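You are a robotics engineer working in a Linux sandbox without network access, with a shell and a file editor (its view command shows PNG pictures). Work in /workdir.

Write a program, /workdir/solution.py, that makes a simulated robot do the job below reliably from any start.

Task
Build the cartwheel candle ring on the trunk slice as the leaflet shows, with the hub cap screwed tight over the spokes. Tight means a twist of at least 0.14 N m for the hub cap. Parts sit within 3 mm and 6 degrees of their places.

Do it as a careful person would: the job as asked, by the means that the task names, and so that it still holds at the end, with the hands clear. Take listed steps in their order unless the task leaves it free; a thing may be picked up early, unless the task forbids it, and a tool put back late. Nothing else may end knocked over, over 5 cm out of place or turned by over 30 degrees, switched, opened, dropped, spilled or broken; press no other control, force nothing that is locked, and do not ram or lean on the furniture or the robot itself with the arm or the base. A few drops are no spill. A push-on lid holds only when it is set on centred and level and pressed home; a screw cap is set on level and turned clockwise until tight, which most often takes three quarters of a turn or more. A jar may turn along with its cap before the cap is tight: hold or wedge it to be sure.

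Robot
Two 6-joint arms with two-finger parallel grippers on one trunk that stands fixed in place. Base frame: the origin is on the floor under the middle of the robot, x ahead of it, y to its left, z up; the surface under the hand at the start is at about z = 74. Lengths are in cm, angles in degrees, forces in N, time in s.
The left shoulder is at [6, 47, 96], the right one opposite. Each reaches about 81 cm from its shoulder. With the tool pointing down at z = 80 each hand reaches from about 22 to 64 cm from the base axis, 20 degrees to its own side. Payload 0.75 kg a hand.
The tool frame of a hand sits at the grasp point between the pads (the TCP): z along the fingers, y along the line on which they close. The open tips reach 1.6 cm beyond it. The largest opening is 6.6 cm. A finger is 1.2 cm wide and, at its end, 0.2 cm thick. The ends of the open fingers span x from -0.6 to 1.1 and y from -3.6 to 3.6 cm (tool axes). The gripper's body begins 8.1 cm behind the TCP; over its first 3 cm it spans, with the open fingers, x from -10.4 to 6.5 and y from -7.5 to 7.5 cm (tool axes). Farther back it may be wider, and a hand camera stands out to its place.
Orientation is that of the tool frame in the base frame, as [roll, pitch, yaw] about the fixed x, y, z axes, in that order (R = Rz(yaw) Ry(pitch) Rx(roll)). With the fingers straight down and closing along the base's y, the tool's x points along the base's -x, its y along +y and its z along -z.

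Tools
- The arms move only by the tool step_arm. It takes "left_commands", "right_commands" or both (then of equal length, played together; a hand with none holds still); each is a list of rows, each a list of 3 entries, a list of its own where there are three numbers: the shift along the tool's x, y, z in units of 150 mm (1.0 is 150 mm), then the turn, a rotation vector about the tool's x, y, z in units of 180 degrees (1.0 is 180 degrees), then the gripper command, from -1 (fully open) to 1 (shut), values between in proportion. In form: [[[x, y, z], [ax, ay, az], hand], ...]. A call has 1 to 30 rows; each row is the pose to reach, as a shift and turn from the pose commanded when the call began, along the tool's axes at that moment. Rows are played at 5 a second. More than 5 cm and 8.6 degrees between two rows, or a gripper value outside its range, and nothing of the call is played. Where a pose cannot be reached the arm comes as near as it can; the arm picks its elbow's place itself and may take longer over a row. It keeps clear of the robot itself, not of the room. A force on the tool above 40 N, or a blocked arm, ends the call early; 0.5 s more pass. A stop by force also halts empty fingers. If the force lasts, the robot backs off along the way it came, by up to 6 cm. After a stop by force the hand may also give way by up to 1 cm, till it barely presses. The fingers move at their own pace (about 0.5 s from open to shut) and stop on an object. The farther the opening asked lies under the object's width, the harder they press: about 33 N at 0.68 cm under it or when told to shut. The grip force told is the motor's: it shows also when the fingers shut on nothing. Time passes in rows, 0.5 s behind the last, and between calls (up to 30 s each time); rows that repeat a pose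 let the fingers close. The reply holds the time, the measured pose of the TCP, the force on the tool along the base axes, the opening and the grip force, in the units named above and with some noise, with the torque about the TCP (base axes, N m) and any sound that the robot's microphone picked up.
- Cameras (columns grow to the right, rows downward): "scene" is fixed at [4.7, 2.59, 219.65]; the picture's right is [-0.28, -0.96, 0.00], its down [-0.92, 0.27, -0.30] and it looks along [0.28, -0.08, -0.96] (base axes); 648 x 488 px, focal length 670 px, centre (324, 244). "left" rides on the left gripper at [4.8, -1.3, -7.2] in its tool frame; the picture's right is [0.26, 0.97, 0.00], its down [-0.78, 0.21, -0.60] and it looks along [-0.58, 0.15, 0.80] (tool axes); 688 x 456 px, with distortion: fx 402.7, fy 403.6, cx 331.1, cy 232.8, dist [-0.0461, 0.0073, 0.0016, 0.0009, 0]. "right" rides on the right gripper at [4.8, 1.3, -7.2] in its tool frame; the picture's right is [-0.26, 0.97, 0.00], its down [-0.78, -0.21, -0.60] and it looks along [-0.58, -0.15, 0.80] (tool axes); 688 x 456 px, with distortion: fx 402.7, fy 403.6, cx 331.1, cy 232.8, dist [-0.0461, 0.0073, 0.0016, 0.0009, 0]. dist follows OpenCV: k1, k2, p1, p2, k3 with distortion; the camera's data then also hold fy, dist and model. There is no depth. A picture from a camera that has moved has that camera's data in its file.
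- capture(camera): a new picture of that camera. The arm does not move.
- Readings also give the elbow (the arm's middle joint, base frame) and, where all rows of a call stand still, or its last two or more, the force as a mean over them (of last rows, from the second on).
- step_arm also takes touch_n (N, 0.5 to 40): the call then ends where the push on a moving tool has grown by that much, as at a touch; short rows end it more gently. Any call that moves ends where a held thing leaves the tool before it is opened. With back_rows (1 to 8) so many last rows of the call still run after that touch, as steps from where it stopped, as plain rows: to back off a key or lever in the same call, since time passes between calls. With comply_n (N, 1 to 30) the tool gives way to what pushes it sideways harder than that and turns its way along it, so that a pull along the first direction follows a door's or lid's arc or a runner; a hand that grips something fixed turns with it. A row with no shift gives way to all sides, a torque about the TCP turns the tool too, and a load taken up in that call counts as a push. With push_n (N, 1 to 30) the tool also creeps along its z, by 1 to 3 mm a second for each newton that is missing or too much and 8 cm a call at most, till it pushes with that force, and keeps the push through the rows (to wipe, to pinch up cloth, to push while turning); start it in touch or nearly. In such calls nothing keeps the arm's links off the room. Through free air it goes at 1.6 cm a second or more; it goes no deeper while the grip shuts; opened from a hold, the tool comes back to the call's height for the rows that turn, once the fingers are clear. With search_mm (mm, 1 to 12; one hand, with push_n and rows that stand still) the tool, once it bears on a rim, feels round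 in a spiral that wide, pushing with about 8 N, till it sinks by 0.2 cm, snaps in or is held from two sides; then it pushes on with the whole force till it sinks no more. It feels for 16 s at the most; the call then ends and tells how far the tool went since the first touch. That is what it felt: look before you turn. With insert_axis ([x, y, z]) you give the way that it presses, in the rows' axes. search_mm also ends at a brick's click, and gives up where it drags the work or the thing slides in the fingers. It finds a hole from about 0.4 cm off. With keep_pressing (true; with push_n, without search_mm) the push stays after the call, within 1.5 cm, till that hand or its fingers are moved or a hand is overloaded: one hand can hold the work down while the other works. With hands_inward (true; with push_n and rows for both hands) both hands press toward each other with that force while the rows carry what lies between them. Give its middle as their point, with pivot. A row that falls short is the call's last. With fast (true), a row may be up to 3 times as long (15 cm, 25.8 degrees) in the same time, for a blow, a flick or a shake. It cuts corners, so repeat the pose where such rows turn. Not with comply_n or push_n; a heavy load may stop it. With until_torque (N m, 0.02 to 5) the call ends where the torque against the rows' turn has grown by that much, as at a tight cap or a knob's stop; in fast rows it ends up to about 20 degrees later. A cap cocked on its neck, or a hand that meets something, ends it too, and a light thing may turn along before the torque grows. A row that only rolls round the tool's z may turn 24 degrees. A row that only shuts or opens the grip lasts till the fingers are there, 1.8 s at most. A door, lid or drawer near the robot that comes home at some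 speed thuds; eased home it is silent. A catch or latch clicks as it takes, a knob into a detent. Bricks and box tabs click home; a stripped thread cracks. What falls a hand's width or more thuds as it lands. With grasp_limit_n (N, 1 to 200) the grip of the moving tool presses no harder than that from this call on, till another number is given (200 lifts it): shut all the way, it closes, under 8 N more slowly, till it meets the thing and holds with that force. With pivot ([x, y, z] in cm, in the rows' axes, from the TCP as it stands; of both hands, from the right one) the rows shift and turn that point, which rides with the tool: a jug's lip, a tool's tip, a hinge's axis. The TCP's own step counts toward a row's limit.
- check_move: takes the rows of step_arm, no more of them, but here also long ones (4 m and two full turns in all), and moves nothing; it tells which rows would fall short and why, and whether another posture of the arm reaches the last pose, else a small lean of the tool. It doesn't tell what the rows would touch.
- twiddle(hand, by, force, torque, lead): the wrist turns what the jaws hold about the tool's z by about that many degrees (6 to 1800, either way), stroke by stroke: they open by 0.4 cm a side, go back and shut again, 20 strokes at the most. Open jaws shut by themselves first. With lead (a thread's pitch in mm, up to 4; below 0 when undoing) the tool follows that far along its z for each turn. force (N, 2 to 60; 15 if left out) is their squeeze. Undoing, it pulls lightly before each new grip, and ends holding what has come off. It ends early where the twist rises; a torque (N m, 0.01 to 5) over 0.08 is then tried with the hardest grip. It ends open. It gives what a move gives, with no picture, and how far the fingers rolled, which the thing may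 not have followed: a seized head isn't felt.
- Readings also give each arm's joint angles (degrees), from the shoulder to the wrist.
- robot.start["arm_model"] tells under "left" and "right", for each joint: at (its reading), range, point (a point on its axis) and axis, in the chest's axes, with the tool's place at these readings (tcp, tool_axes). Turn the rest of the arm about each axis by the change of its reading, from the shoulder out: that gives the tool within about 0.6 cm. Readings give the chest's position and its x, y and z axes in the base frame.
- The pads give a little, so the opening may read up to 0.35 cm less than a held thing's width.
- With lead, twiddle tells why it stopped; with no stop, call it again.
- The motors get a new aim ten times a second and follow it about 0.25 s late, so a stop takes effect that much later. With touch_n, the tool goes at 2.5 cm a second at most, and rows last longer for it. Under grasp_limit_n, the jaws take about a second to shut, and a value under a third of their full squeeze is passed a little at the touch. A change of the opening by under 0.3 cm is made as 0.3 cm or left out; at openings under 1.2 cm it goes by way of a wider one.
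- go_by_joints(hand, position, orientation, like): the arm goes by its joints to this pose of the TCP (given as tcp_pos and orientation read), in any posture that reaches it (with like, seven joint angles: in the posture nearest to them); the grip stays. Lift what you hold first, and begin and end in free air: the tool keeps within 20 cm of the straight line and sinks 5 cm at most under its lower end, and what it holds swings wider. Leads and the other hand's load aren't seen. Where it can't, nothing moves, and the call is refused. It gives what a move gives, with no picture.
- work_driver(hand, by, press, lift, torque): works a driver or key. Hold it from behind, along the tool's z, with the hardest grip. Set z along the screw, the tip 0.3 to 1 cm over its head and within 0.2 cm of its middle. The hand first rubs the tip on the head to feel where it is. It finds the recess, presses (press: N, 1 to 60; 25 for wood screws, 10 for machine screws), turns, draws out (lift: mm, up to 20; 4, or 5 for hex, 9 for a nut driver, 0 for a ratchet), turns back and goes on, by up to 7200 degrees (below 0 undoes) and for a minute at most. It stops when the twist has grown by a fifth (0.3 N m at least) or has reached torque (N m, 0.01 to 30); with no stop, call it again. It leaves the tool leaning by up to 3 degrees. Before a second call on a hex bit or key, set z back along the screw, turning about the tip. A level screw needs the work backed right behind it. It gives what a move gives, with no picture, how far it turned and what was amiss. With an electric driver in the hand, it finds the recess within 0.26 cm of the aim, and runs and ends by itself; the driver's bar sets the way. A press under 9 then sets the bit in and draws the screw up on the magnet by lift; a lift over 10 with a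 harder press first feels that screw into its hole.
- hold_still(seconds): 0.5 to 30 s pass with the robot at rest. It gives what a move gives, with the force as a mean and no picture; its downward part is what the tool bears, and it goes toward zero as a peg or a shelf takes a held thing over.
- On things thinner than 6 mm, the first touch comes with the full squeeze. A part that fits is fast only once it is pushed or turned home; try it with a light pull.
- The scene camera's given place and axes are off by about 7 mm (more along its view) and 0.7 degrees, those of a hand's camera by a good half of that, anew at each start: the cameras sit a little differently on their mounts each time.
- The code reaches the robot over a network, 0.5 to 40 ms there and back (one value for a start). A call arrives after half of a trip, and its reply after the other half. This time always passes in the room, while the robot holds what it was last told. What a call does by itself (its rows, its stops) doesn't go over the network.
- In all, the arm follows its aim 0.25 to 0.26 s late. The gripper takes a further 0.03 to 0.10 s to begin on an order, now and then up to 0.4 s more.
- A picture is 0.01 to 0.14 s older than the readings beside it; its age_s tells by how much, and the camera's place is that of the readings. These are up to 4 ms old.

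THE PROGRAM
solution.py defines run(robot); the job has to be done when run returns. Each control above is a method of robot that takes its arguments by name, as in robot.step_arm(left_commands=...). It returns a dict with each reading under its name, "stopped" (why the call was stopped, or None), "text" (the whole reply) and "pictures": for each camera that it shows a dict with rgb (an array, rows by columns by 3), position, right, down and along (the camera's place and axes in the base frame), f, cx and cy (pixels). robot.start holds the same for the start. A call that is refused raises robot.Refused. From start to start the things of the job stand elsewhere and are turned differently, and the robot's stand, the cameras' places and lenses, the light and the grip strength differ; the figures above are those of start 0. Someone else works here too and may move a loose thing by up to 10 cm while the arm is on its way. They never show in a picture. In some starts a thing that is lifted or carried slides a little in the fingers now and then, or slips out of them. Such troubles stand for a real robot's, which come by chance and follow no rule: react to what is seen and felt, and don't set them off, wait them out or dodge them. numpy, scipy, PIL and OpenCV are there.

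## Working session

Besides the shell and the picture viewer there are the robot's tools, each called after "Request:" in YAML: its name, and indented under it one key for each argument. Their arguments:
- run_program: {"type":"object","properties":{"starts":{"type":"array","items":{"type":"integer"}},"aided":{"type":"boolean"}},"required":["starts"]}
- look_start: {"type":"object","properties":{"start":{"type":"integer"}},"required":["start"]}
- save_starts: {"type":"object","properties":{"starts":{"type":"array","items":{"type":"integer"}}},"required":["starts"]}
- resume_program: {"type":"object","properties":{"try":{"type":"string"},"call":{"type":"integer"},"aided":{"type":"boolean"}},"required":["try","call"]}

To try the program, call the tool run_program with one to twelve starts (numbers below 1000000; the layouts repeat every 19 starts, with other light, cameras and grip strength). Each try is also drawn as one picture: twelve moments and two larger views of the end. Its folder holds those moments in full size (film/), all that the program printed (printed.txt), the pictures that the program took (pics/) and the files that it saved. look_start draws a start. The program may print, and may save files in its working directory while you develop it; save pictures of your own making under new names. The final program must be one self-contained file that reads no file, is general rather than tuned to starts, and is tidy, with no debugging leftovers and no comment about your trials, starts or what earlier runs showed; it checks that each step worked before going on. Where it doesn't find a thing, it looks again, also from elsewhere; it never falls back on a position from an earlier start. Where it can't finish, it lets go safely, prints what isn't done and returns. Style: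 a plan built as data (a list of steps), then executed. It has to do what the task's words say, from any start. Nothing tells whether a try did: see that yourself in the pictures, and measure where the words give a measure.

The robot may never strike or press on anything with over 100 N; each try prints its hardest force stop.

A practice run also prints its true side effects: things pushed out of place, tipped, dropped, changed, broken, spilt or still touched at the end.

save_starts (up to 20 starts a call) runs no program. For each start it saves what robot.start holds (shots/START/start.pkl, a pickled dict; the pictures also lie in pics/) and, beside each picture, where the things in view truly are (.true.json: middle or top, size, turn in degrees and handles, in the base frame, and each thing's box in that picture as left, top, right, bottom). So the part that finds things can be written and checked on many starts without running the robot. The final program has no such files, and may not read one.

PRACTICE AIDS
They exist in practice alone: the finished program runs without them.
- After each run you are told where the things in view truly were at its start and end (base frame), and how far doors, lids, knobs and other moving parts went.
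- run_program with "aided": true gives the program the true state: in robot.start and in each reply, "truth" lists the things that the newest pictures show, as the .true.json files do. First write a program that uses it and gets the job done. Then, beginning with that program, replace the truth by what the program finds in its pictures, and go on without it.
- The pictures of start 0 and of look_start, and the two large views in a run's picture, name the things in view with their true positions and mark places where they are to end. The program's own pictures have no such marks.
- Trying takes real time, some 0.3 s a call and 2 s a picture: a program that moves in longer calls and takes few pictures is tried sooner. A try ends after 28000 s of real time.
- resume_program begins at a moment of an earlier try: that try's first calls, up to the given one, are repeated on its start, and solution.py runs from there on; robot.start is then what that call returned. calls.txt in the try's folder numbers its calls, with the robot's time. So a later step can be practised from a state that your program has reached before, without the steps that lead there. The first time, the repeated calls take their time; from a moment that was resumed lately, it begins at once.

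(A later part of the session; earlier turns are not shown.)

View /workdir/tmp/a.png

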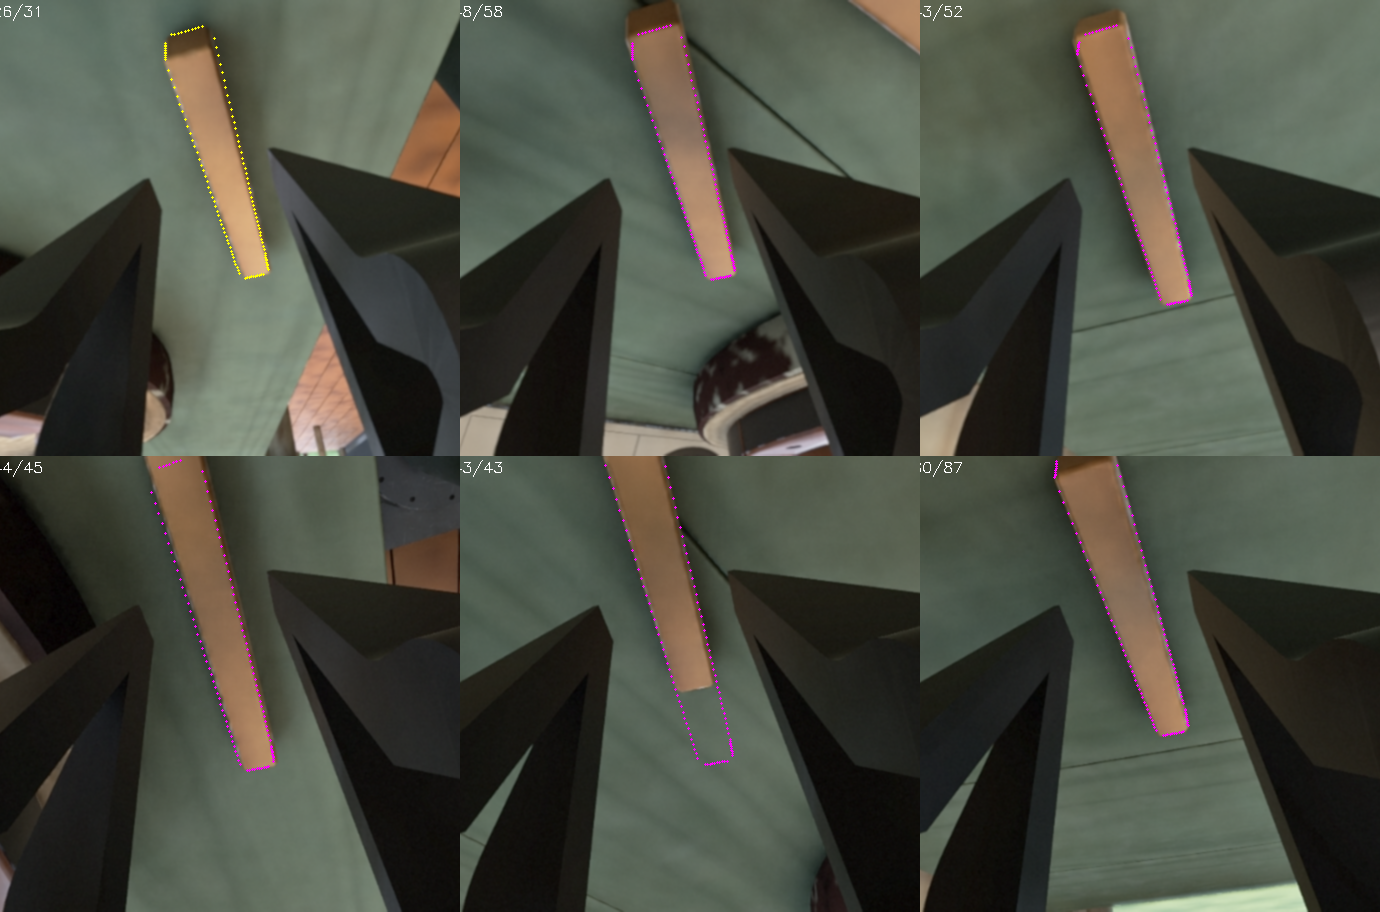

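```bash
cd /workdir && wc -l src/*.py && cat src/a_geometry.py src/b_shapes.py
```

```text
  111 src/a_geometry.py
  284 src/b_shapes.py
  211 src/c_vision.py
  213 src/d_arm.py
  296 src/e_bench.py
  153 src/f_planning.py
  321 src/g_handling.py
   32 src/z_run.py
 1621 total
"""Builds the cartwheel candle ring on the trunk slice, in the order of the leaflet.

Every part is found in the pictures of the hand cameras, by its colour, and then measured by
fitting a model of its edges. Pictures of the slice also calibrate the arms, so that a held part
can be brought over its seat to a fraction of a millimetre.

Lengths are in cm and angles in degrees, but for the radians in twists. Poses are 4 x 4 matrices.
"""
import itertools
from collections import namedtuple

import cv2
import numpy as np
from scipy import ndimage
from scipy.spatial import ConvexHull
from scipy.spatial.transform import Rotation

inv, norm = np.linalg.inv, np.linalg.norm


class Failure(Exception):
    """A step, or one attempt at it, did not work."""


# ---------------------------------------------------------------------------- geometry

def rx(angle):
    c, s = np.cos(np.radians(angle)), np.sin(np.radians(angle))
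    return np.array([[1, 0, 0], [0, c, -s], [0, s, c]])


def ry(angle):
    c, s = np.cos(np.radians(angle)), np.sin(np.radians(angle))
    return np.array([[c, 0, s], [0, 1, 0], [-s, 0, c]])


def rz(angle):
    c, s = np.cos(np.radians(angle)), np.sin(np.radians(angle))
    return np.array([[c, -s, 0], [s, c, 0], [0, 0, 1]])


def frame(axes=np.eye(3), origin=(0, 0, 0)):
    pose = np.eye(4)
    pose[:3, :3], pose[:3, 3] = axes, origin
    return pose


def shift(x=0.0, y=0.0, z=0.0):
    return frame(origin=(x, y, z))


def move(pose, points):
    return points @ pose[:3, :3].T + pose[:3, 3]


def twist(step):
    """The pose of a shift (first three numbers) and a rotation vector (last three)."""
    return frame(Rotation.from_rotvec(step[3:]).as_matrix(), step[:3])


def untwist(pose):
    return np.r_[pose[:3, 3], Rotation.from_matrix(pose[:3, :3]).as_rotvec()]


def adjoint(pose):
    """The matrix that turns a twist in a pose's frame into the same motion in the outer frame."""
    axes = pose[:3, :3]
    return np.block([[axes, np.cross(pose[:3, 3], axes.T).T], [np.zeros((3, 3)), axes]])


def spread(across, up, tilt, turn):
    """The covariance of a twist that is so uncertain in x and y, in z, about x and y, about z."""
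    return np.diag(np.r_[across, across, up, np.radians([tilt, tilt, turn])] ** 2)


def bearing(vector):
    return np.degrees(np.arctan2(vector[1], vector[0]))


def wrap(angle, period=360):
    return (angle + period / 2) % period - period / 2


def lean_of(pose):
    """The angle between a pose's z axis and the vertical."""
    return np.degrees(np.arccos(np.clip(pose[2, 2], -1, 1)))


def levelled(pose):
    return frame(rz(bearing(pose[:, 0])), pose[:3, 3])


def downward(yaw, tilt=0.0):
    """Tool axes with the camera looking along yaw; a negative tilt points the fingers that way."""
    return rz(yaw) @ np.diag([-1.0, 1.0, -1.0]) @ ry(tilt)


def attitude_of(tool):
    """The yaw and tilt of a tool pose."""
    return bearing(tool[:, 1]) - 90, bearing([-tool[2, 2], tool[2, 0]])


def lattice(*axes):
    return np.array(list(itertools.product(*axes)), float)


def circle(radius, count, first=0.0, last=360.0):
    angles = np.radians(first + (last - first) * (np.arange(count) + 0.5) / count)
    return radius * np.c_[np.cos(angles), np.sin(angles)]


# ---------------------------------------------------------------------------- shapes
# An edge sample is a row of a point, a tangent, and what lies on the right of the tangent.

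ANY, DARKER, BRIGHTER, BLUER, LESS_RED = range(5)
CONTRASTS = np.array([[0, 0, 0], [-1, -1, -1], [1, 1, 1], [-1, -1, 2], [-1, 1, 1]])
PIN_CIRCLE, CUP_CIRCLE, SLOT_WIDTH, SLOT_FLOOR, WHEEL_HEIGHT = 11.83, 11.9, 1.28, 1.0, 2.25


def line(start, end, count, contrast=ANY):
    start, end = np.array(start, float), np.array(end, float)
    along = (np.arange(count)[:, None] + 1) / (count + 1)
    tangent = np.tile((end - start) / norm(end - start), (count, 1))
    return np.c_[start + along * (end - start), tangent, np.full(count, contrast)]


def arc(radius, z, count, first=0.0, last=360.0, centre=(0, 0), contrast=ANY):
    unit = circle(1, count, first, last)
    tangent = np.c_[-unit[:, 1], unit[:, 0], np.zeros(count)] * np.sign(last - first)
    return np.c_[centre + radius * unit, np.full(count, z), tangent, np.full(count, contrast)]


def flanks(radius, bottom, top, count, eye, centre=(0, 0), contrast=ANY):
    """The two outlines of an upright cylinder as seen from the eye."""
    sight = eye[:2] - centre
    half = np.degrees(np.arccos(radius / max(norm(sight), radius)))
    left, right = [centre + radius * rz(bearing(sight) + side * half)[:2, 0] for side in (1, -1)]
    return np.vstack([line([*left, bottom], [*left, top], count, contrast),
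                      line([*right, top], [*right, bottom], count, contrast)])


def placed(pose, edges):
    return np.c_[move(pose, edges[:, :3]), edges[:, 3:6] @ pose[:3, :3].T, edges[:, 6]]


def slot_edges(mouth, end):
    """The edges of a spoke's slot, which runs along x from a round face of radius mouth."""
    y = SLOT_WIDTH / 2
    x = np.sqrt(mouth ** 2 - y ** 2)
    return np.vstack([line(start, stop, count)
                      for z, count in ((WHEEL_HEIGHT, 5), (SLOT_FLOOR, 2))
                      for start, stop in (([x, -y, z], [end, -y, z]), ([end, -y, z], [end, y, z]),
                                          ([end, y, z], [x, y, z]))])


def polar(points, centre=0.0):
    x, y, z = points[..., 0] - centre, points[..., 1], points[..., 2]
    return np.hypot(x, y), np.degrees(np.arctan2(y, x)), z


def common(*distances):
    """The signed distance, roughly, from what several solids have in common."""
    return np.maximum.reduce(np.broadcast_arrays(*distances))


def at_heights(points, *heights):
    return np.vstack([np.c_[points, np.full(len(points), z)] for z in heights])


class Shape:
    """A rigid thing, with its origin on its underside.

    edges(eye) are its edge samples and distance(points) is negative inside it. In a picture its
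    core points have its colour and its ring points show the table; turns are the yaws to try.
    Its feet are the points that have to meet their places in its seat.
    """
    name = colour = core = ring = None
    height = radius = 0.0
    turns, feet = (0,), np.zeros((1, 3))

    def outline(self):
        return self.edges(np.array([30.0, 0, 30]))[::2, :3]


class Slice(Shape):
    """The trunk slice with its hub, stud and pins; its origin is the middle of its top."""
    name, colour, height, radius = 'trunk slice', 'cream', 0.0, 15.5
    thickness, hub, slot_end, stud, stud_top = 3.5, 3.385, 1.66, 0.32, 3.5
    core = at_heights(np.vstack([circle(12.5, 24), circle(7, 12)]), 0)
    ring = circle(19, 30)
    pins = [PIN_CIRCLE * rz(30 + 120 * k + side)[:2, 0] for k in range(3) for side in (-12, 12)]

    def __init__(self):
        sector = np.vstack([arc(self.hub, WHEEL_HEIGHT, 5, 14, 46), slot_edges(self.hub, self.slot_end),
                            arc(self.hub, 0, 4, 0, 60, contrast=BRIGHTER)])
        self.fixed = np.vstack([arc(15, 0, 120, contrast=DARKER), arc(self.stud, self.stud_top, 8)]
                               + [placed(frame(rz(60 * k)), sector) for k in range(6)]
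                               + [arc(0.39, 0, 8, centre=pin, contrast=BRIGHTER) for pin in self.pins]
                               + [arc(0.17, 1.71, 6, centre=pin) for pin in self.pins])

    def edges(self, eye):
        return np.vstack([self.fixed, flanks(self.stud, 2.45, 3.3, 3, eye)]
                         + [flanks(0.39, 0.1, 0.9, 3, eye, pin, BRIGHTER) for pin in self.pins])

    def distance(self, points):
        r, angle, z = polar(points)
        to_slot, to_pin = np.radians(wrap(angle, 60)), np.radians(abs(wrap(angle - 30, 120)) - 12)
        slot = common(abs(r * np.sin(to_slot)) - SLOT_WIDTH / 2, self.slot_end - r * np.cos(to_slot),
                      SLOT_FLOOR - z)
        pin = np.hypot(r * np.cos(to_pin) - PIN_CIRCLE, r * np.sin(to_pin))
        return np.minimum.reduce([common(r - self.radius, z), common(r - self.hub, z - WHEEL_HEIGHT, -slot),
                                  common(r - self.stud, z - self.stud_top),
                                  common(pin - np.interp(z, [1, 1.71], [0.39, 0.17]), z - 1.71)])


class Rim(Shape):
    """A third of the rim; its origin is under its candle cup and its x points outward."""
    name, colour, height, radius = 'rim piece', 'brown', WHEEL_HEIGHT, 12.7
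    outer, inner, half, notch_end, cup, bore, cup_top = 13.465, 10.3, 59.3, 11.92, 1.485, 1.21, 4.02
    turns, feet = range(0, 360, 5), at_heights(circle(PIN_CIRCLE, 2, -96, 96) - [CUP_CIRCLE, 0], 0)
    core = at_heights(np.vstack([circle(r, 5, side * 12, side * 57) for r in (11, 12.7) for side in (1, -1)])
                      - [CUP_CIRCLE, 0], 0.3, 2)
    ring = np.vstack([circle(14.5, 12, -62, 62), circle(9.3, 10, -62, 62), circle(11.9, 2, -130, 130)]) \
        - [CUP_CIRCLE, 0]

    def __init__(self):
        top, outer, inner, half = WHEEL_HEIGHT, self.outer, self.inner, self.half
        end = np.vstack([line([inner, 0, top], [outer, 0, top], 8), line([inner, 0, 0], [outer, 0, 0], 5)]
                        + [line([r, 0, 0], [r, 0, top], 4) for r in (inner, outer)])
        edges = [arc(outer, top, 50, -half, half), arc(outer, 0, 30, -half, half),
                 arc(inner, 0, 30, -half, half), arc(inner, top, 16, -26, 26)]
        for side in (1, -1):
            edges += [arc(inner, top, 8, side * 34, side * half), placed(frame(rz(side * half)), end),
                      placed(frame(rz(side * 30)), slot_edges(inner, self.notch_end)),
                      arc(0.42, top, 12, centre=PIN_CIRCLE * rz(side * 48)[:2, 0])]
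        self.fixed = np.vstack([placed(shift(-CUP_CIRCLE), np.vstack(edges)), arc(self.cup, top, 16),
                                arc(self.cup, self.cup_top, 24), arc(self.bore, self.cup_top, 16)])

    def edges(self, eye):
        return np.vstack([self.fixed, flanks(self.cup, WHEEL_HEIGHT, self.cup_top, 4, eye)])

    def distance(self, points):
        r, angle, z = polar(points, -CUP_CIRCLE)
        to_notch, to_cup = np.radians(abs(angle) - 30), polar(points)[0]
        notch = common(abs(r * np.sin(to_notch)) - SLOT_WIDTH / 2, r * np.cos(to_notch) - self.notch_end,
                       SLOT_FLOOR - z)
        body = common(r - self.outer, self.inner - r, r * np.radians(abs(angle) - self.half),
                      z - WHEEL_HEIGHT, -z, -notch)
        return np.minimum(body, common(to_cup - self.cup, self.bore - to_cup, z - self.cup_top, -z))


class Spoke(Shape):
    """A square bar along x. Its edges are bevelled, so that only its silhouette shows sharply."""
    name, colour, height, radius = 'spoke', 'orange', 1.2, 5.1
    size, bevel = np.array([10.1, 1.2, 1.2]), 0.12
    turns, feet = range(0, 180, 5), lattice([-4.6, 4.6], [0], [0])
    core = at_heights(lattice(np.linspace(-4.5, 4.5, 9), [0]), 0.2, 1)
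    ring = np.vstack([lattice(np.linspace(-4.5, 4.5, 5), [-1.3, 1.3]), lattice([-5.8, 5.8], [-0.3, 0.3])])

    def __init__(self):
        self.hull = ConvexHull([signs * (self.size / 2 - self.bevel * (1 - axis)) + [0, 0, self.height / 2]
                                for signs in lattice(*[(-1, 1)] * 3) for axis in np.eye(3)])

    def edges(self, eye):
        facing, lines = self.hull.equations @ [*eye, 1] > 0, [np.zeros((0, 7))]
        for face, k in np.argwhere(facing[:, None] & ~facing[self.hull.neighbors]):
            start, end = self.hull.points[np.delete(self.hull.simplices[face], k)]
            if np.cross(start - eye, end - eye) @ ([0, 0, self.height / 2] - eye) > 0:
                start, end = end, start
            length = norm(end - start)
            lines += [line(start, end, 40 if length > 5 else 10, BLUER)] * int(length > 0.5)
        return np.vstack(lines)

    def outline(self):
        return at_heights(lattice(np.linspace(-1, 1, 11), [-1, 1]) * self.size[:2] / 2, 0, self.height)

    def distance(self, points):
        return (abs(points - [0, 0, self.height / 2]) - self.size / 2 + self.bevel / 2).max(-1)


class Turned(Shape):
    """A stack of cylinders about z, each given as (radius, bottom, top)."""
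    stack = ()

    def edges(self, eye):
        return np.vstack([edges for radius, bottom, top in self.stack
                          for edges in (arc(radius, bottom, 20), arc(radius, top, 20),
                                        flanks(radius, bottom, top, int(2 + 2 * (top - bottom)), eye))])

    def distance(self, points):
        r, _, z = polar(points)
        return np.minimum.reduce([common(r - radius, bottom - z, z - top) for radius, bottom, top in self.stack])


class Cap(Turned):
    name, colour, height, radius = 'hub cap', 'grey', 2.2, 2.8
    stack = (2.8, 0, 0.45), (1.6, 0.45, 2.2)
    core = at_heights(np.vstack([circle(2.2, 12), circle(1, 4)]), 0.3)
    ring = circle(3.6, 16)


class Candle(Turned):
    name, colour, height, radius = 'candle', 'red', 7.2, 1.1
    stack = (1.1, 0, 6.6), (0.6, 6.6, 7.2)
    core = at_heights(circle(0.5, 4), 0.3, 2.2, 4.2, 6.2)
    ring = circle(1.9, 12)

    def edges(self, eye):
        return np.vstack([arc(1.1, 0, 30), flanks(1.1, 0, 6.6, 15, eye, contrast=LESS_RED), arc(1.1, 6.6, 20),
                          arc(0.6, 7.2, 20)])


class Leaflet(Shape):
    """The folded card; its x points from its printed face to its back."""
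    name, colour, height, radius = 'leaflet', 'cream', 0.0, 23.5
    depth, width, ridge = 9.65, 21.0, 26.5
    turns = range(-24, 25, 3)
    core = np.array([[9.65 * (z / 26.5 - 1), y, z] for z in (0.8, 2.2) for y in np.linspace(-20, 20, 13)])
    ring = np.vstack([lattice([-11], np.linspace(-20, 20, 9)), lattice([-9, -8], [-23, 23])])

    def edges(self, eye):
        left, right = [[[-self.depth, y, 0], [0, y, self.ridge]] for y in (self.width, -self.width)]
        return np.vstack([line(right[0], left[0], 40), line(*left, 30), line(*right, 30)])

    def distance(self, points):
        x, y, z = np.moveaxis(points, -1, 0)
        face = (abs(x) * self.ridge + (z - self.ridge) * self.depth) / np.hypot(self.ridge, self.depth)
        return common(face, abs(y) - self.width, z - self.ridge)


class Fingers(Shape):
    """The two fingers at an opening, in the tool frame."""

    def __init__(self, opening):
        self.sides = [frame(np.diag([1, side, 1]), (0, side * opening / 2, 0)) for side in (1, -1)]

    def edges(self, eye):
        one = np.vstack([line([0.75, 0.162, 1.6], [1.422, 1.744, -1.9], 20),
                         line([-0.25, 0, 1.6], [-2.434, 0.6, -4.4], 30), line([0.7, 0, 1.6], [-0.2, 0, 1.6], 8)])
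        return np.vstack([placed(side, one) for side in self.sides])

    def distance(self, points):
        return np.ones(points.shape[:-1])

    def hulls(self):
        """Convex pieces that cover the fingers in the hand's own picture."""
        blade = np.array([[0.75, 0, 1.6], [0.75, 0.16, 1.6], [-0.25, 0, 1.6], [-0.25, 0.16, 1.6],
                          [1.75, 0.5, -3.6], [1.75, 2.5, -3.6], [-3.5, 0.9, -7.4], [-3.5, 2.6, -7.4],
                          [1.75, 0.9, -7.4], [1.75, 2.6, -7.4]])
        knuckle = np.array([[1.6 + x, y, z - 4.6] for x, z in circle(1.2, 8) for y in (0.6, 2.6)])
        return [move(side, piece) for side in self.sides for piece in (blade, knuckle)]

    def balls(self):
        """Balls (x, y, z, radius) that stand for the whole gripper in tests for room."""
        finger = [[x, 0.1 + 0.27 * back, 1.5 - back, 0.1 + 0.18 * back]
                  for back in (0, 0.4, 0.9, 1.5, 2.2, 3, 4, 5.2, 6.5, 8)
                  for x in np.linspace(-0.15 - 0.18 * back, 0.65 + 0.02 * back, 3)]
        fingers = [np.c_[move(side, np.array(finger)[:, :3]), np.array(finger)[:, 3]] for side in self.sides]
        return np.vstack(fingers + [GRIPPER_BODY])


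PINCH = np.array([0.25, 0, 1.25])
GRIPPER_BODY = np.vstack([lattice(np.linspace(-9.2, 5.3, 9), np.linspace(-6.3, 6.3, 8), [-9.3], [1.8]),
                          lattice([-7.4, -2, 3.5], [-4.5, 0, 4.5], [-12], [3]),
                          lattice([5.8], [-2, 0, 2], [-8.3], [2.3]), lattice([0], [0], [-16, -20], [5])])


class Wheel(Shape):
    """The slice with the parts that sit on it, as (shape, pose on the slice)."""
    radius = Slice.radius

    def __init__(self, seated):
        self.pieces = [(SLICE, np.eye(4))] + list(seated)

    def edges(self, eye):
        return np.vstack([placed(pose, shape.edges(move(inv(pose), eye))) for shape, pose in self.pieces])

    def distance(self, points):
        return distance_from(self.pieces, points, 1.5)


def distance_from(pieces, points, far):
    """The signed distance of points from the nearest of some (shape, pose), up to far."""
    nearest = np.full(points.shape[:-1], float(far))
    for shape, pose in pieces:
        local = move(inv(pose), points)
        near = np.hypot(local[..., 0], local[..., 1]) < shape.radius + far
        if near.any():
            nearest[near] = np.minimum(nearest[near], shape.distance(local[near]))
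    return nearest


SLICE, RIM, SPOKE, CAP, CANDLE, LEAFLET = Slice(), Rim(), Spoke(), Cap(), Candle(), Leaflet()
```

```bash
cd /workdir && cat src/c_vision.py
```

```text
# ---------------------------------------------------------------------------- pictures

CELL = 0.4
BENCH = np.stack(np.meshgrid(np.arange(10, 104, CELL), np.arange(-84, 68, CELL), indexing='ij'), -1)
SIGHT_STEPS = np.cumsum(np.linspace(0.05, 0.6, 26))

Fit = namedtuple('Fit', 'pose information score support')


class View:
    """A hand camera's picture, with the arm's joint readings and its fingers masked out."""

    def __init__(self, picture, joints):
        self.joints = joints
        self.focal = np.array([picture['f'], picture.get('fy', picture['f'])])
        self.centre = np.array([picture['cx'], picture['cy']])
        self.distortion = np.array(picture.get('dist', np.zeros(5)), float)
        self.image = cv2.GaussianBlur(np.asarray(picture['rgb'], np.float32), (0, 0), 0.8)
        self.size = np.array(self.image.shape[1::-1])
        self.slopes = [cv2.Sobel(self.image, -1, *order, scale=1 / 8) for order in ((1, 0), (0, 1))]
        self.level = cv2.GaussianBlur(self.image.mean(2), (0, 0), 4) + 0.15 * np.percentile(self.image[::4, ::4], 90)
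        self.open = np.ones(self.image.shape[:2], np.uint8)
        self.colours = {}

    def project(self, points):
        x, y = np.moveaxis(points[..., :2] / np.maximum(points[..., 2:], 0.3), -1, 0)
        k1, k2, p1, p2, k3 = self.distortion
        r = np.minimum(x * x + y * y, 3)
        gain = 1 + r * (k1 + r * (k2 + r * k3))
        return self.centre + self.focal * np.stack([x * gain + 2 * p1 * x * y + p2 * (r + 2 * x * x),
                                                    y * gain + 2 * p2 * x * y + p1 * (r + 2 * y * y)], -1)

    def mask(self, hulls, margin):
        """Leaves out what convex pieces, given in the camera's frame, cover."""
        for hull in hulls:
            points = np.vstack([hull + part * (np.roll(hull, k, 0) - hull)
                                for k in range(1, len(hull)) for part in (0, 0.25, 0.5)])
            pixels = np.clip(self.project(points[points[:, 2] > 0.8]), -3000, 3000).astype(np.int32)
            cv2.fillConvexPoly(self.open, cv2.convexHull(pixels), 0)
        self.open = cv2.erode(self.open, np.ones((2 * margin + 1, 2 * margin + 1), np.uint8))

    def rays(self, pixels):
        matrix = np.array([[self.focal[0], 0, self.centre[0]], [0, self.focal[1], self.centre[1]], [0, 0, 1]])
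        flat = cv2.undistortPoints(np.array(pixels, float).reshape(-1, 1, 2), matrix, self.distortion)
        return np.c_[flat[:, 0], np.ones(len(flat))]

    def hide(self, shape, pose):
        """Leaves out what a part in the fingers covers."""
        rows, columns = [np.linspace(4, size - 5, size // 8) for size in self.size[::-1]]
        points = self.rays(lattice(rows, columns)[:, ::-1])[:, None] * np.arange(3, 20, 0.3)[:, None]
        free = distance_from([(shape, pose)], points, 1).min(1).reshape(len(rows), len(columns)) > 0.2
        self.open &= cv2.resize(np.uint8(free), tuple(self.size), interpolation=cv2.INTER_NEAREST)

    def clearest(self):
        """The line of sight through the middle of the widest part of the picture that is left."""
        depth = ndimage.distance_transform_edt(np.pad(self.open[::4, ::4], 1))
        return self.rays(4 * np.array(np.unravel_index(depth.argmax(), depth.shape)[::-1]))[0]

    def sample(self, image, points):
        """An image's values where a 2-d array of points shows, and zero outside the picture."""
        return cv2.remap(image, self.project(points).astype(np.float32), None, cv2.INTER_LINEAR)

    # Finding by colour

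    def classify(self):
        """Sorts the pixels by their colour as compared with the table's green."""
        logs = np.log(self.image + 6)
        tones = np.dstack([logs[..., 0] - logs[..., 1], logs[..., 2] - logs[..., 1], logs.mean(2)])
        samples, green = tones[::4, ::4][self.open[::4, ::4] > 0], np.array([-0.15, -0.2, 4.4])
        for window in (0.14, 0.08):
            near = samples[(norm(samples[:, :2] - green[:2], axis=1) < window) & (samples[:, 2] > 3.4)]
            green = np.median(near, 0) if len(near) > 200 else green
        red, blue, light = np.moveaxis(tones - green, 2, 0)
        classes = {'table': (abs(red) < 0.12) & (abs(blue + 0.05) < 0.15) & (light < 0.5),
                   'cream': (abs(red - 0.28) < 0.11) & (abs(blue) < 0.13) & (light > -0.5),
                   'orange': (red > 0.36) & (blue < -0.11) & (red + blue < 0.42),
                   'brown': (red + blue > 0.4) & (abs(red - 0.7) < 0.3),
                   'red': (red > 0.95) & (blue > -0.2),
                   'grey': (red < 0.36) & (blue > 0.08) & (light < 0.3),
                   'seen': True}
        self.colours = {name: np.float32(pixels & (self.open > 0)) for name, pixels in classes.items()}

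    def shows(self, colour, points):
        if not self.colours:
            self.classify()
        return self.sample(self.colours[colour], points)

    def share(self, colour, points):
        return self.shows(colour, points[None]).mean()

    def bench(self, colour, camera, z):
        """How far each cell of the bench shows a colour, at the height z."""
        return self.shows(colour, move(inv(camera), np.dstack([BENCH, np.full(BENCH.shape[:2], z)])))

    def search(self, shape, camera, floor, least=0.65):
        """The places, as (score, pose), where a shape seems to stand on the height floor."""
        heights, layer = np.unique(shape.core[:, 2], return_inverse=True)
        colour = np.array([self.bench(shape.colour, camera, floor + z) for z in heights])
        table = np.maximum(*[self.bench('table', camera, floor + z) for z in (0, shape.height)])
        seen = self.bench('seen', camera, floor)
        best = np.zeros(seen.shape), np.zeros(seen.shape)
        for turn in shape.turns:
            core, ring = [np.rint(points[:, :2] @ rz(turn)[:2, :2].T / CELL).astype(int)
                          for points in (shape.core, shape.ring)]
            probes = [shifted(colour[layer[k]], core[k]) for k in range(0, len(core), len(core) // 5)]
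            cells = np.argwhere(sum(probes) > 0.55 * len(probes))
            inside, around = [tuple(np.clip(cells[:, None] + offsets, 0, np.array(seen.shape) - 1).T)
                              for offsets in (core, ring)]
            filled = colour[(layer[:, None], *inside)].mean(0) / np.maximum(seen[inside].mean(0), 0.75)
            framed = table[around].mean(0) / np.maximum(seen[around].mean(0), 0.85)
            score = np.minimum(filled, 1) * np.sqrt(np.minimum(framed, 1))
            better = score > best[0][tuple(cells.T)]
            best[0][tuple(cells[better].T)], best[1][tuple(cells[better].T)] = score[better], turn
        peaks = (best[0] > least) & (best[0] >= ndimage.maximum_filter(best[0], 9))
        found = []
        for cell in sorted(map(tuple, np.argwhere(peaks)), key=lambda cell: -best[0][cell]):
            if all(norm(BENCH[cell] - pose[:2, 3]) > 2 for _, pose in found):
                found.append((best[0][cell], frame(rz(best[1][cell]), [*BENCH[cell], floor])))
        return found

    # Measuring by edges

    def linearise(self, pose, edges):
        """Pixels and normals of edge samples, and how a twist of the shape moves them across."""
        points = move(pose, edges[:, :3])
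        pixels = self.project(points)
        tangents = (self.project(points + 0.02 * edges[:, 3:6] @ pose[:3, :3].T) - pixels) / 0.02
        lengths = norm(tangents, axis=1) + 1e-9
        normals = np.c_[-tangents[:, 1], tangents[:, 0]] / lengths[:, None]
        shifts = np.stack([((self.project(points + 0.02 * axis) - pixels) * normals).sum(1) / 0.02
                           for axis in pose[:3, :3].T], 1)
        usable = (lengths * points[:, 2] > 0.25 * self.focal[0]) & (points[:, 2] > 2)
        return pixels, normals, np.c_[shifts, np.cross(edges[:, :3], shifts)], usable

    def visible_edges(self, shape, pose, others=()):
        """The edge samples that neither the shape itself, the fingers nor the others hide."""
        eye = inv(pose)[:3, 3]
        edges = shape.edges(eye)
        pixels, _, _, usable = self.linearise(pose, edges)
        usable &= (pixels > 4).all(1) & (pixels < self.size - 5).all(1)
        usable[usable] = self.open[tuple(pixels[usable].astype(int).T[::-1])] > 0
        edges = edges[usable]
        sight = eye - edges[:, :3]
        sight = edges[:, None, :3] + (sight / norm(sight, axis=1)[:, None])[:, None] * SIGHT_STEPS[:, None]
        clear = (shape.distance(sight) > -0.012) & (distance_from(others, move(pose, sight), 1) > -0.012)
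        return edges[clear.all(1)]

    def profile(self, pixels, normals, contrast, reach):
        """Along each normal: the picture's slope, and how much it looks like the edge (0 to 1)."""
        spots = (pixels[:, None] + normals[:, None] * np.arange(-reach, reach + 1)[:, None]).astype(np.float32)
        dx, dy, level = [cv2.remap(image, spots, None, cv2.INTER_LINEAR) for image in (*self.slopes, self.level)]
        nx, ny = normals.T[..., None, None]
        across, along = dx * nx + dy * ny, dx * ny - dy * nx
        slope, wrong = norm(across, axis=2), (across * CONTRASTS[contrast.astype(int), None]).sum(2) < 0
        strength = np.maximum(slope - 1.5 * norm(along, axis=2), 0) * ~wrong / np.maximum(level, 1)
        return slope, strength ** 2 / (strength ** 2 + 0.01)

    def match(self, pixels, normals, contrast, reach):
        """How far off, in pixels, the likeliest edge lies from each sample, and its weight."""
        slope, likeness = self.profile(pixels, normals, contrast, reach + 1)
        offsets, rows = np.arange(-reach, reach + 1), np.arange(len(pixels))
        likeness = likeness[:, 1:-1] * (slope[:, 1:-1] >= slope[:, :-2]) * (slope[:, 1:-1] > slope[:, 2:])
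        peak = (likeness * np.exp(-0.5 * (offsets / reach) ** 2)).argmax(1)
        before, at, after = [slope[rows, peak + k] for k in range(3)]
        fraction = 0.5 * (before - after) / np.minimum(before - 2 * at + after, -1e-6)
        return offsets[peak] + np.clip(fraction, -0.5, 0.5), likeness[rows, peak]

    def coarse_step(self, edges, pose, offset, prior, scope):
        """The twist that lays most samples on edges, found by narrowing down random trials."""
        pixels, normals, jacobian, _ = self.linearise(pose, edges)
        reach = int(np.clip(3 * np.sqrt(((jacobian @ scope) * jacobian).sum(1).max()), 4, 70))
        likeness = np.pad(self.profile(pixels, normals, edges[:, 6], reach)[1], ((0, 0), (1, 1)))
        random, step = np.random.default_rng(0), np.zeros(6)
        for _ in range(6):
            blur = max(0.2 * np.sqrt(((jacobian @ scope) * jacobian).sum(1).mean()), 0.7)
            blurred = ndimage.gaussian_filter1d(ndimage.maximum_filter1d(likeness, 2 * int(blur) + 1), blur)
            trials = step + random.standard_normal((1000, 6)) @ np.linalg.cholesky(scope).T
            columns = np.clip(np.rint(trials @ jacobian.T).astype(int) + reach + 1, 0, 2 * reach + 2)
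            scores = blurred[np.arange(len(edges)), columns].sum(1)
            scores -= (((trials + offset) @ prior) * (trials + offset)).sum(1)
            best = trials[np.argsort(-scores)[:40]]
            step, scope = best[:10].mean(0), np.cov(best.T) + 0.08 * scope
        return step

    def fit(self, shape, guess, scope, others=()):
        """Fits a shape's pose in the camera's frame, from a guess with the covariance scope."""
        pose, prior = guess, inv(scope)
        for narrowing in (1, 6, None):
            edges = self.visible_edges(shape, pose, others)
            if len(edges) < 8:
                return Fit(guess, np.zeros((6, 6)), 0.0, 0.0)
            if narrowing:
                few = edges[::1 + len(edges) // 300]
                pose = pose @ twist(self.coarse_step(few, pose, untwist(inv(guess) @ pose), prior, scope / narrowing))
        for reach in (5, 3, 2, 2):
            pixels, normals, jacobian, _ = self.linearise(pose, edges)
            gaps, likeness = self.match(pixels, normals, edges[:, 6], reach)
            offset, step = untwist(inv(guess) @ pose), np.zeros(6)
            for _ in range(6):
                weights = likeness / (1 + ((gaps - jacobian @ step) / (0.4 * reach)) ** 2) ** 2
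                information = jacobian.T @ (jacobian * weights[:, None])
                step = np.linalg.solve(information + prior, jacobian.T @ (weights * gaps) - prior @ offset)
            pose = pose @ twist(step)
        return Fit(pose, information, weights.mean(), weights.sum())


def shifted(cells, offset):
    """A map of the bench in which each cell holds the value of the cell at an offset from it."""
    return np.roll(cells, -offset, (0, 1))
```

```bash
cd /workdir && cat src/d_arm.py
```

```text
# ---------------------------------------------------------------------------- arms

OPEN, UPPER_ARM, FOREARM, HAND_LENGTH = 6.6, np.array([6.0, 0.0, 30.0]), 30.0, 20.0
LONGEST_STRETCH = 60.1


class Arm:
    """One arm: its kinematics and the joint angles that it was last told, which rows build on."""

    def __init__(self, robot, side):
        self.robot, self.side = robot, side
        self.outward = 1 if side == 'left' else -1
        self.shoulder = np.array([6.0, 47.0 * self.outward, 96.0])
        self.limits = np.delete(robot.start['arm_model'][side]['range'], 2, 0).T
        self.limits[0, 1] = -15  # Leaning back any farther swings the elbow out into the room.
        self.friction = np.array([[-0.12, -0.15, -0.05, -0.15, -0.3, -0.25], [0.1, 0.8, 0.8, 0.15, 0.3, 0.15]])
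        self.read(robot.start)
        self.aim, self.opening, self.load, self.stop = self.joints, OPEN, None, None
        picture = robot.start['pictures'][side]
        axes = Rotation.from_matrix(np.array([picture[axis] for axis in ('right', 'down', 'along')]).T)
        self.mount = inv(self.forward(self.joints)) @ frame(axes.as_matrix(), picture['position'])
        self.fingers = inv(self.mount)

    def forward(self, joints):
        waist, shoulder, elbow, forearm, wrist, roll = joints
        lower = rz(waist) @ ry(shoulder + elbow)
        axes = lower @ rz(forearm) @ ry(wrist) @ rz(roll)
        return frame(axes, self.shoulder + rz(waist) @ ry(shoulder) @ UPPER_ARM
                     + FOREARM * lower[:, 2] + HAND_LENGTH * axes[:, 2])

    def inverse(self, pose, longest=LONGEST_STRETCH):
        """The joint angles for a tool pose; where it is too far, those that reach toward it."""
        wrist = pose[:3, 3] - HAND_LENGTH * pose[:3, 2] - self.shoulder
        span, upper = np.clip(norm(wrist), 5, longest), norm(UPPER_ARM)
        crank = np.degrees(np.arctan2(UPPER_ARM[0], UPPER_ARM[2]))
        bend = np.degrees(np.arccos((span ** 2 - upper ** 2 - FOREARM ** 2) / (2 * upper * FOREARM)))
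        rise = np.degrees(np.arccos((span ** 2 + upper ** 2 - FOREARM ** 2) / (2 * upper * span)))
        waist, elbow = bearing(wrist), bend + crank
        shoulder = bearing([wrist[2], norm(wrist[:2])]) - rise - crank
        hand = (rz(waist) @ ry(shoulder + elbow)).T @ pose[:3, :3]
        return np.array([waist, shoulder, elbow, bearing(hand[:2, 2]), lean_of(hand),
                         bearing([-hand[2, 0], hand[2, 1]])])

    def slack(self, joints):
        """How many degrees the joints are from their limits and from the stretched wrist and elbow."""
        return min((joints - self.limits[0]).min(), (self.limits[1] - joints).min(),
                   (joints[2] - 26) / 2, (joints[4] - 13) / 2, (80 - abs(joints[3])) / 2)

    def read(self, reply):
        self.reply = reply
        axes = Rotation.from_euler('xyz', reply[self.side + '_orientation'], degrees=True).as_matrix()
        self.joints = self.inverse(frame(axes, reply[self.side + '_tcp_pos']), 60.59)
        self.width = reply[self.side + '_gripper_width']

    def jump(self, joints):
        """Goes to joint angles by an absolute move, after which the aim is known for sure."""
        pose = self.forward(joints)
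        angles = Rotation.from_matrix(pose[:3, :3]).as_euler('xyz', degrees=True)
        self.read(self.robot.go_by_joints(hand=self.side, position=pose[:3, 3].tolist(), orientation=angles.tolist(),
                                          like=np.insert(joints, 2, 0).tolist()))
        self.aim = joints

    def play(self, aims, **options):
        """Plays joint aims as rows; tells whether all of them ran. After a stop the aim is set anew."""
        for first in range(0, len(aims), 30):
            start, rows = inv(self.forward(self.aim)), []
            for aim in aims[first:first + 30]:
                step = untwist(start @ self.forward(aim))
                rows.append([(step[:3] / 15).tolist(), (step[3:] / np.pi).tolist(), 1 - 2 * self.opening / OPEN])
            self.read(self.robot.step_arm(**{self.side + '_commands': rows}, **options))
            self.aim, self.stop = aim, self.reply['stopped']
            if self.stop:
                self.jump(self.aim_for(self.joints, self.joints))
                return False
        return True

    def rows_between(self, start, end, pace):
        """Joint aims along a straight line, with at most pace cm and 8 degrees between them."""
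        count = 1
        while True:
            aims = np.linspace(start, end, count + 1)
            poses = [self.forward(aim) for aim in aims]
            steps = np.array([untwist(inv(a) @ b) for a, b in zip(poses, poses[1:])])
            excess = max(norm(steps[:, :3], axis=1).max() / pace, np.degrees(norm(steps[:, 3:], axis=1)).max() / 8,
                         abs(end - start)[:5].max() / count / 7)
            if excess <= 1:
                return list(aims[1:])
            count = int(count * excess) + 1

    def aim_for(self, goal, start):
        """The aim under which the joints, coming from start against friction and weight, rest at goal."""
        upper, lower, hand = np.sin(np.radians(np.cumsum(goal[[1, 2, 4]]) + [11, 0, 0]))
        moment = 1.27 * upper + 0.45 * lower + 0.53 * hand
        lag = self.friction + [[0, share * moment, 0, 0, 0.4 * hand, 0] for share in (0.35, 1)]
        rising = np.clip(0.5 + (goal - start) / 0.12, 0, 1)
        return goal - rising * lag[0] - (1 - rising) * lag[1]

    def go(self, route, pace=4.0, **options):
        """Moves through a list of joint angles and learns how the joints lag at its end."""
        start = self.joints
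        last = self.aim_for(route[0], start) - (route[0] - start)
        aims = self.rows_between(self.aim, last, pace)
        for goal in route:
            aim, travel = self.aim_for(goal, start), goal - start
            aims += self.rows_between(last, aim, pace)
            start, last = goal, aim
        if not self.play(aims + [last], **options):
            return False
        self.friction += 0.25 * np.clip(self.joints - goal, -0.4, 0.4) * [travel > 0.5, travel < -0.5]
        return True

    def roll(self, end, pace, **options):
        """Rolls the wrist alone to an angle, by about pace degrees a row; tells whether it got there."""
        angles = np.linspace(self.aim[5], end, 2 + int(abs(end - self.aim[5]) / pace))
        return self.play([np.r_[self.aim[:5], angle] for angle in angles[1:]], **options)

    def grip(self, opening, rows=3, **options):
        self.opening = min(opening, OPEN)
        return self.play([self.aim] * rows, **options)

    def snap(self, margin=6):
        view = View(self.robot.capture(camera=self.side)['pictures'][self.side], self.joints)
        if margin:
            view.mask([move(self.fingers, hull) for hull in Fingers(self.width).hulls()], margin)
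        return view


class Calibration:
    """A Kalman filter over the errors of both arms and the place of the slice.

    An arm has six joint offsets and three twists: of its base, of its camera on the hand, and a
    small drift that fades as the arm moves. The last four numbers are x, y, z and yaw of the slice.
    """
    BLOCKS = {'left': 0, 'right': 24}
    JOINTS = np.diag([0.8, 0.6, 0.8, 2.0, 2.5, 2.0]) ** 2
    BASE, MOUNT, DRIFT = spread(0.35, 0.15, 0.15, 0.1), spread(0.4, 0.4, 0.35, 0.35), spread(0.04, 0.04, 0.08, 0.08)

    def __init__(self):
        self.state = np.r_[np.zeros(48), 0, 0, 77.5, 0]
        self.covariance = np.diag(np.r_[np.tile(np.r_[tuple(np.diag(part) for part in (
            self.JOINTS, self.BASE, self.MOUNT, self.DRIFT))], 2), 0, 0, 0.5, 0])
        self.last = {}

    def errors(self, arm, state):
        joints, base, mount, drift = state[self.BLOCKS[arm.side]:][:24].reshape(4, 6)
        return joints, shift(*arm.shoulder) @ twist(base) @ shift(*-arm.shoulder), arm.mount @ twist(mount + drift)

    def camera(self, arm, joints, state=None):
        offsets, base, mount = self.errors(arm, self.state if state is None else state)
        return base @ arm.forward(joints + offsets) @ mount

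    def hand(self, arm, joints):
        """Where the tool frame truly is at these joint readings."""
        return self.camera(arm, joints) @ arm.fingers

    def spindle(self, arm):
        """The frame, in the tool's, whose z is the axis of the wrist's roll."""
        return inv(self.errors(arm, self.state)[2] @ arm.fingers)

    def solver(self, arm):
        """A function that gives the joint readings at which the tool truly has a pose."""
        offsets, base, mount = self.errors(arm, self.state)
        before, after = inv(base), inv(mount @ arm.fingers)
        return lambda pose: arm.inverse(before @ pose @ after) - offsets

    def wheel(self, state=None):
        x, y, z, yaw = (self.state if state is None else state)[48:]
        return frame(rz(yaw), (x, y, z))

    def unsettle(self, across, turn, pose=None):
        """Allows for the slice having moved, to about the pose if one is given."""
        if pose is not None:
            self.state[[48, 49, 51]] = *pose[:2, 3], bearing(pose[:, 0])
        self.covariance[[48, 49, 51], [48, 49, 51]] += across ** 2, across ** 2, turn ** 2

    def linearise(self, arm, joints, state):
        """The slice's pose in the camera's frame, and its twist for a change of the state."""
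        def seen(state):
            return inv(self.camera(arm, joints, state)) @ self.wheel(state)
        pose, jacobian = seen(state), np.zeros((6, len(state)))
        for k in np.r_[self.BLOCKS[arm.side] + np.arange(24), 48:52]:
            jacobian[:, k] = untwist(inv(pose) @ seen(state + 1e-4 * (np.arange(len(state)) == k))) / 1e-4
        return pose, jacobian

    def predict(self, arm, joints):
        """Where a picture at these joint readings should show the slice, with the covariance."""
        drift = self.BLOCKS[arm.side] + np.arange(18, 24)
        kept = np.ones(len(self.state))
        kept[drift] = np.exp(-0.03 - norm(joints - self.last.get(arm.side, joints)) / 25)
        self.last[arm.side] = joints
        self.state *= kept
        self.covariance *= np.outer(kept, kept)
        self.covariance[np.ix_(drift, drift)] += (1 - kept[drift] ** 2) * self.DRIFT
        pose, jacobian = self.linearise(arm, joints, self.state)
        return pose, jacobian @ self.covariance @ jacobian.T

    def update(self, arm, joints, fit):
        """Takes in a fit of the slice; where it is far from what was expected, the slice has moved."""
        information, state = fit.information / 4, self.state
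        for round_ in range(4):
            pose, jacobian = self.linearise(arm, joints, state)
            gap = untwist(inv(pose) @ fit.pose) + jacobian @ (state - self.state)
            weight = np.linalg.solve(information @ jacobian @ self.covariance @ jacobian.T + np.eye(6), information)
            if round_ == 0 and gap @ weight @ gap > 30:
                self.unsettle(0.2 + norm(gap[:2]), 0.5 + np.degrees(abs(gap[5])))
                continue
            gain = self.covariance @ jacobian.T @ weight
            state = self.state + gain @ gap
        self.state = state
        self.covariance -= gain @ jacobian @ self.covariance
        self.covariance = (self.covariance + self.covariance.T) / 2
```

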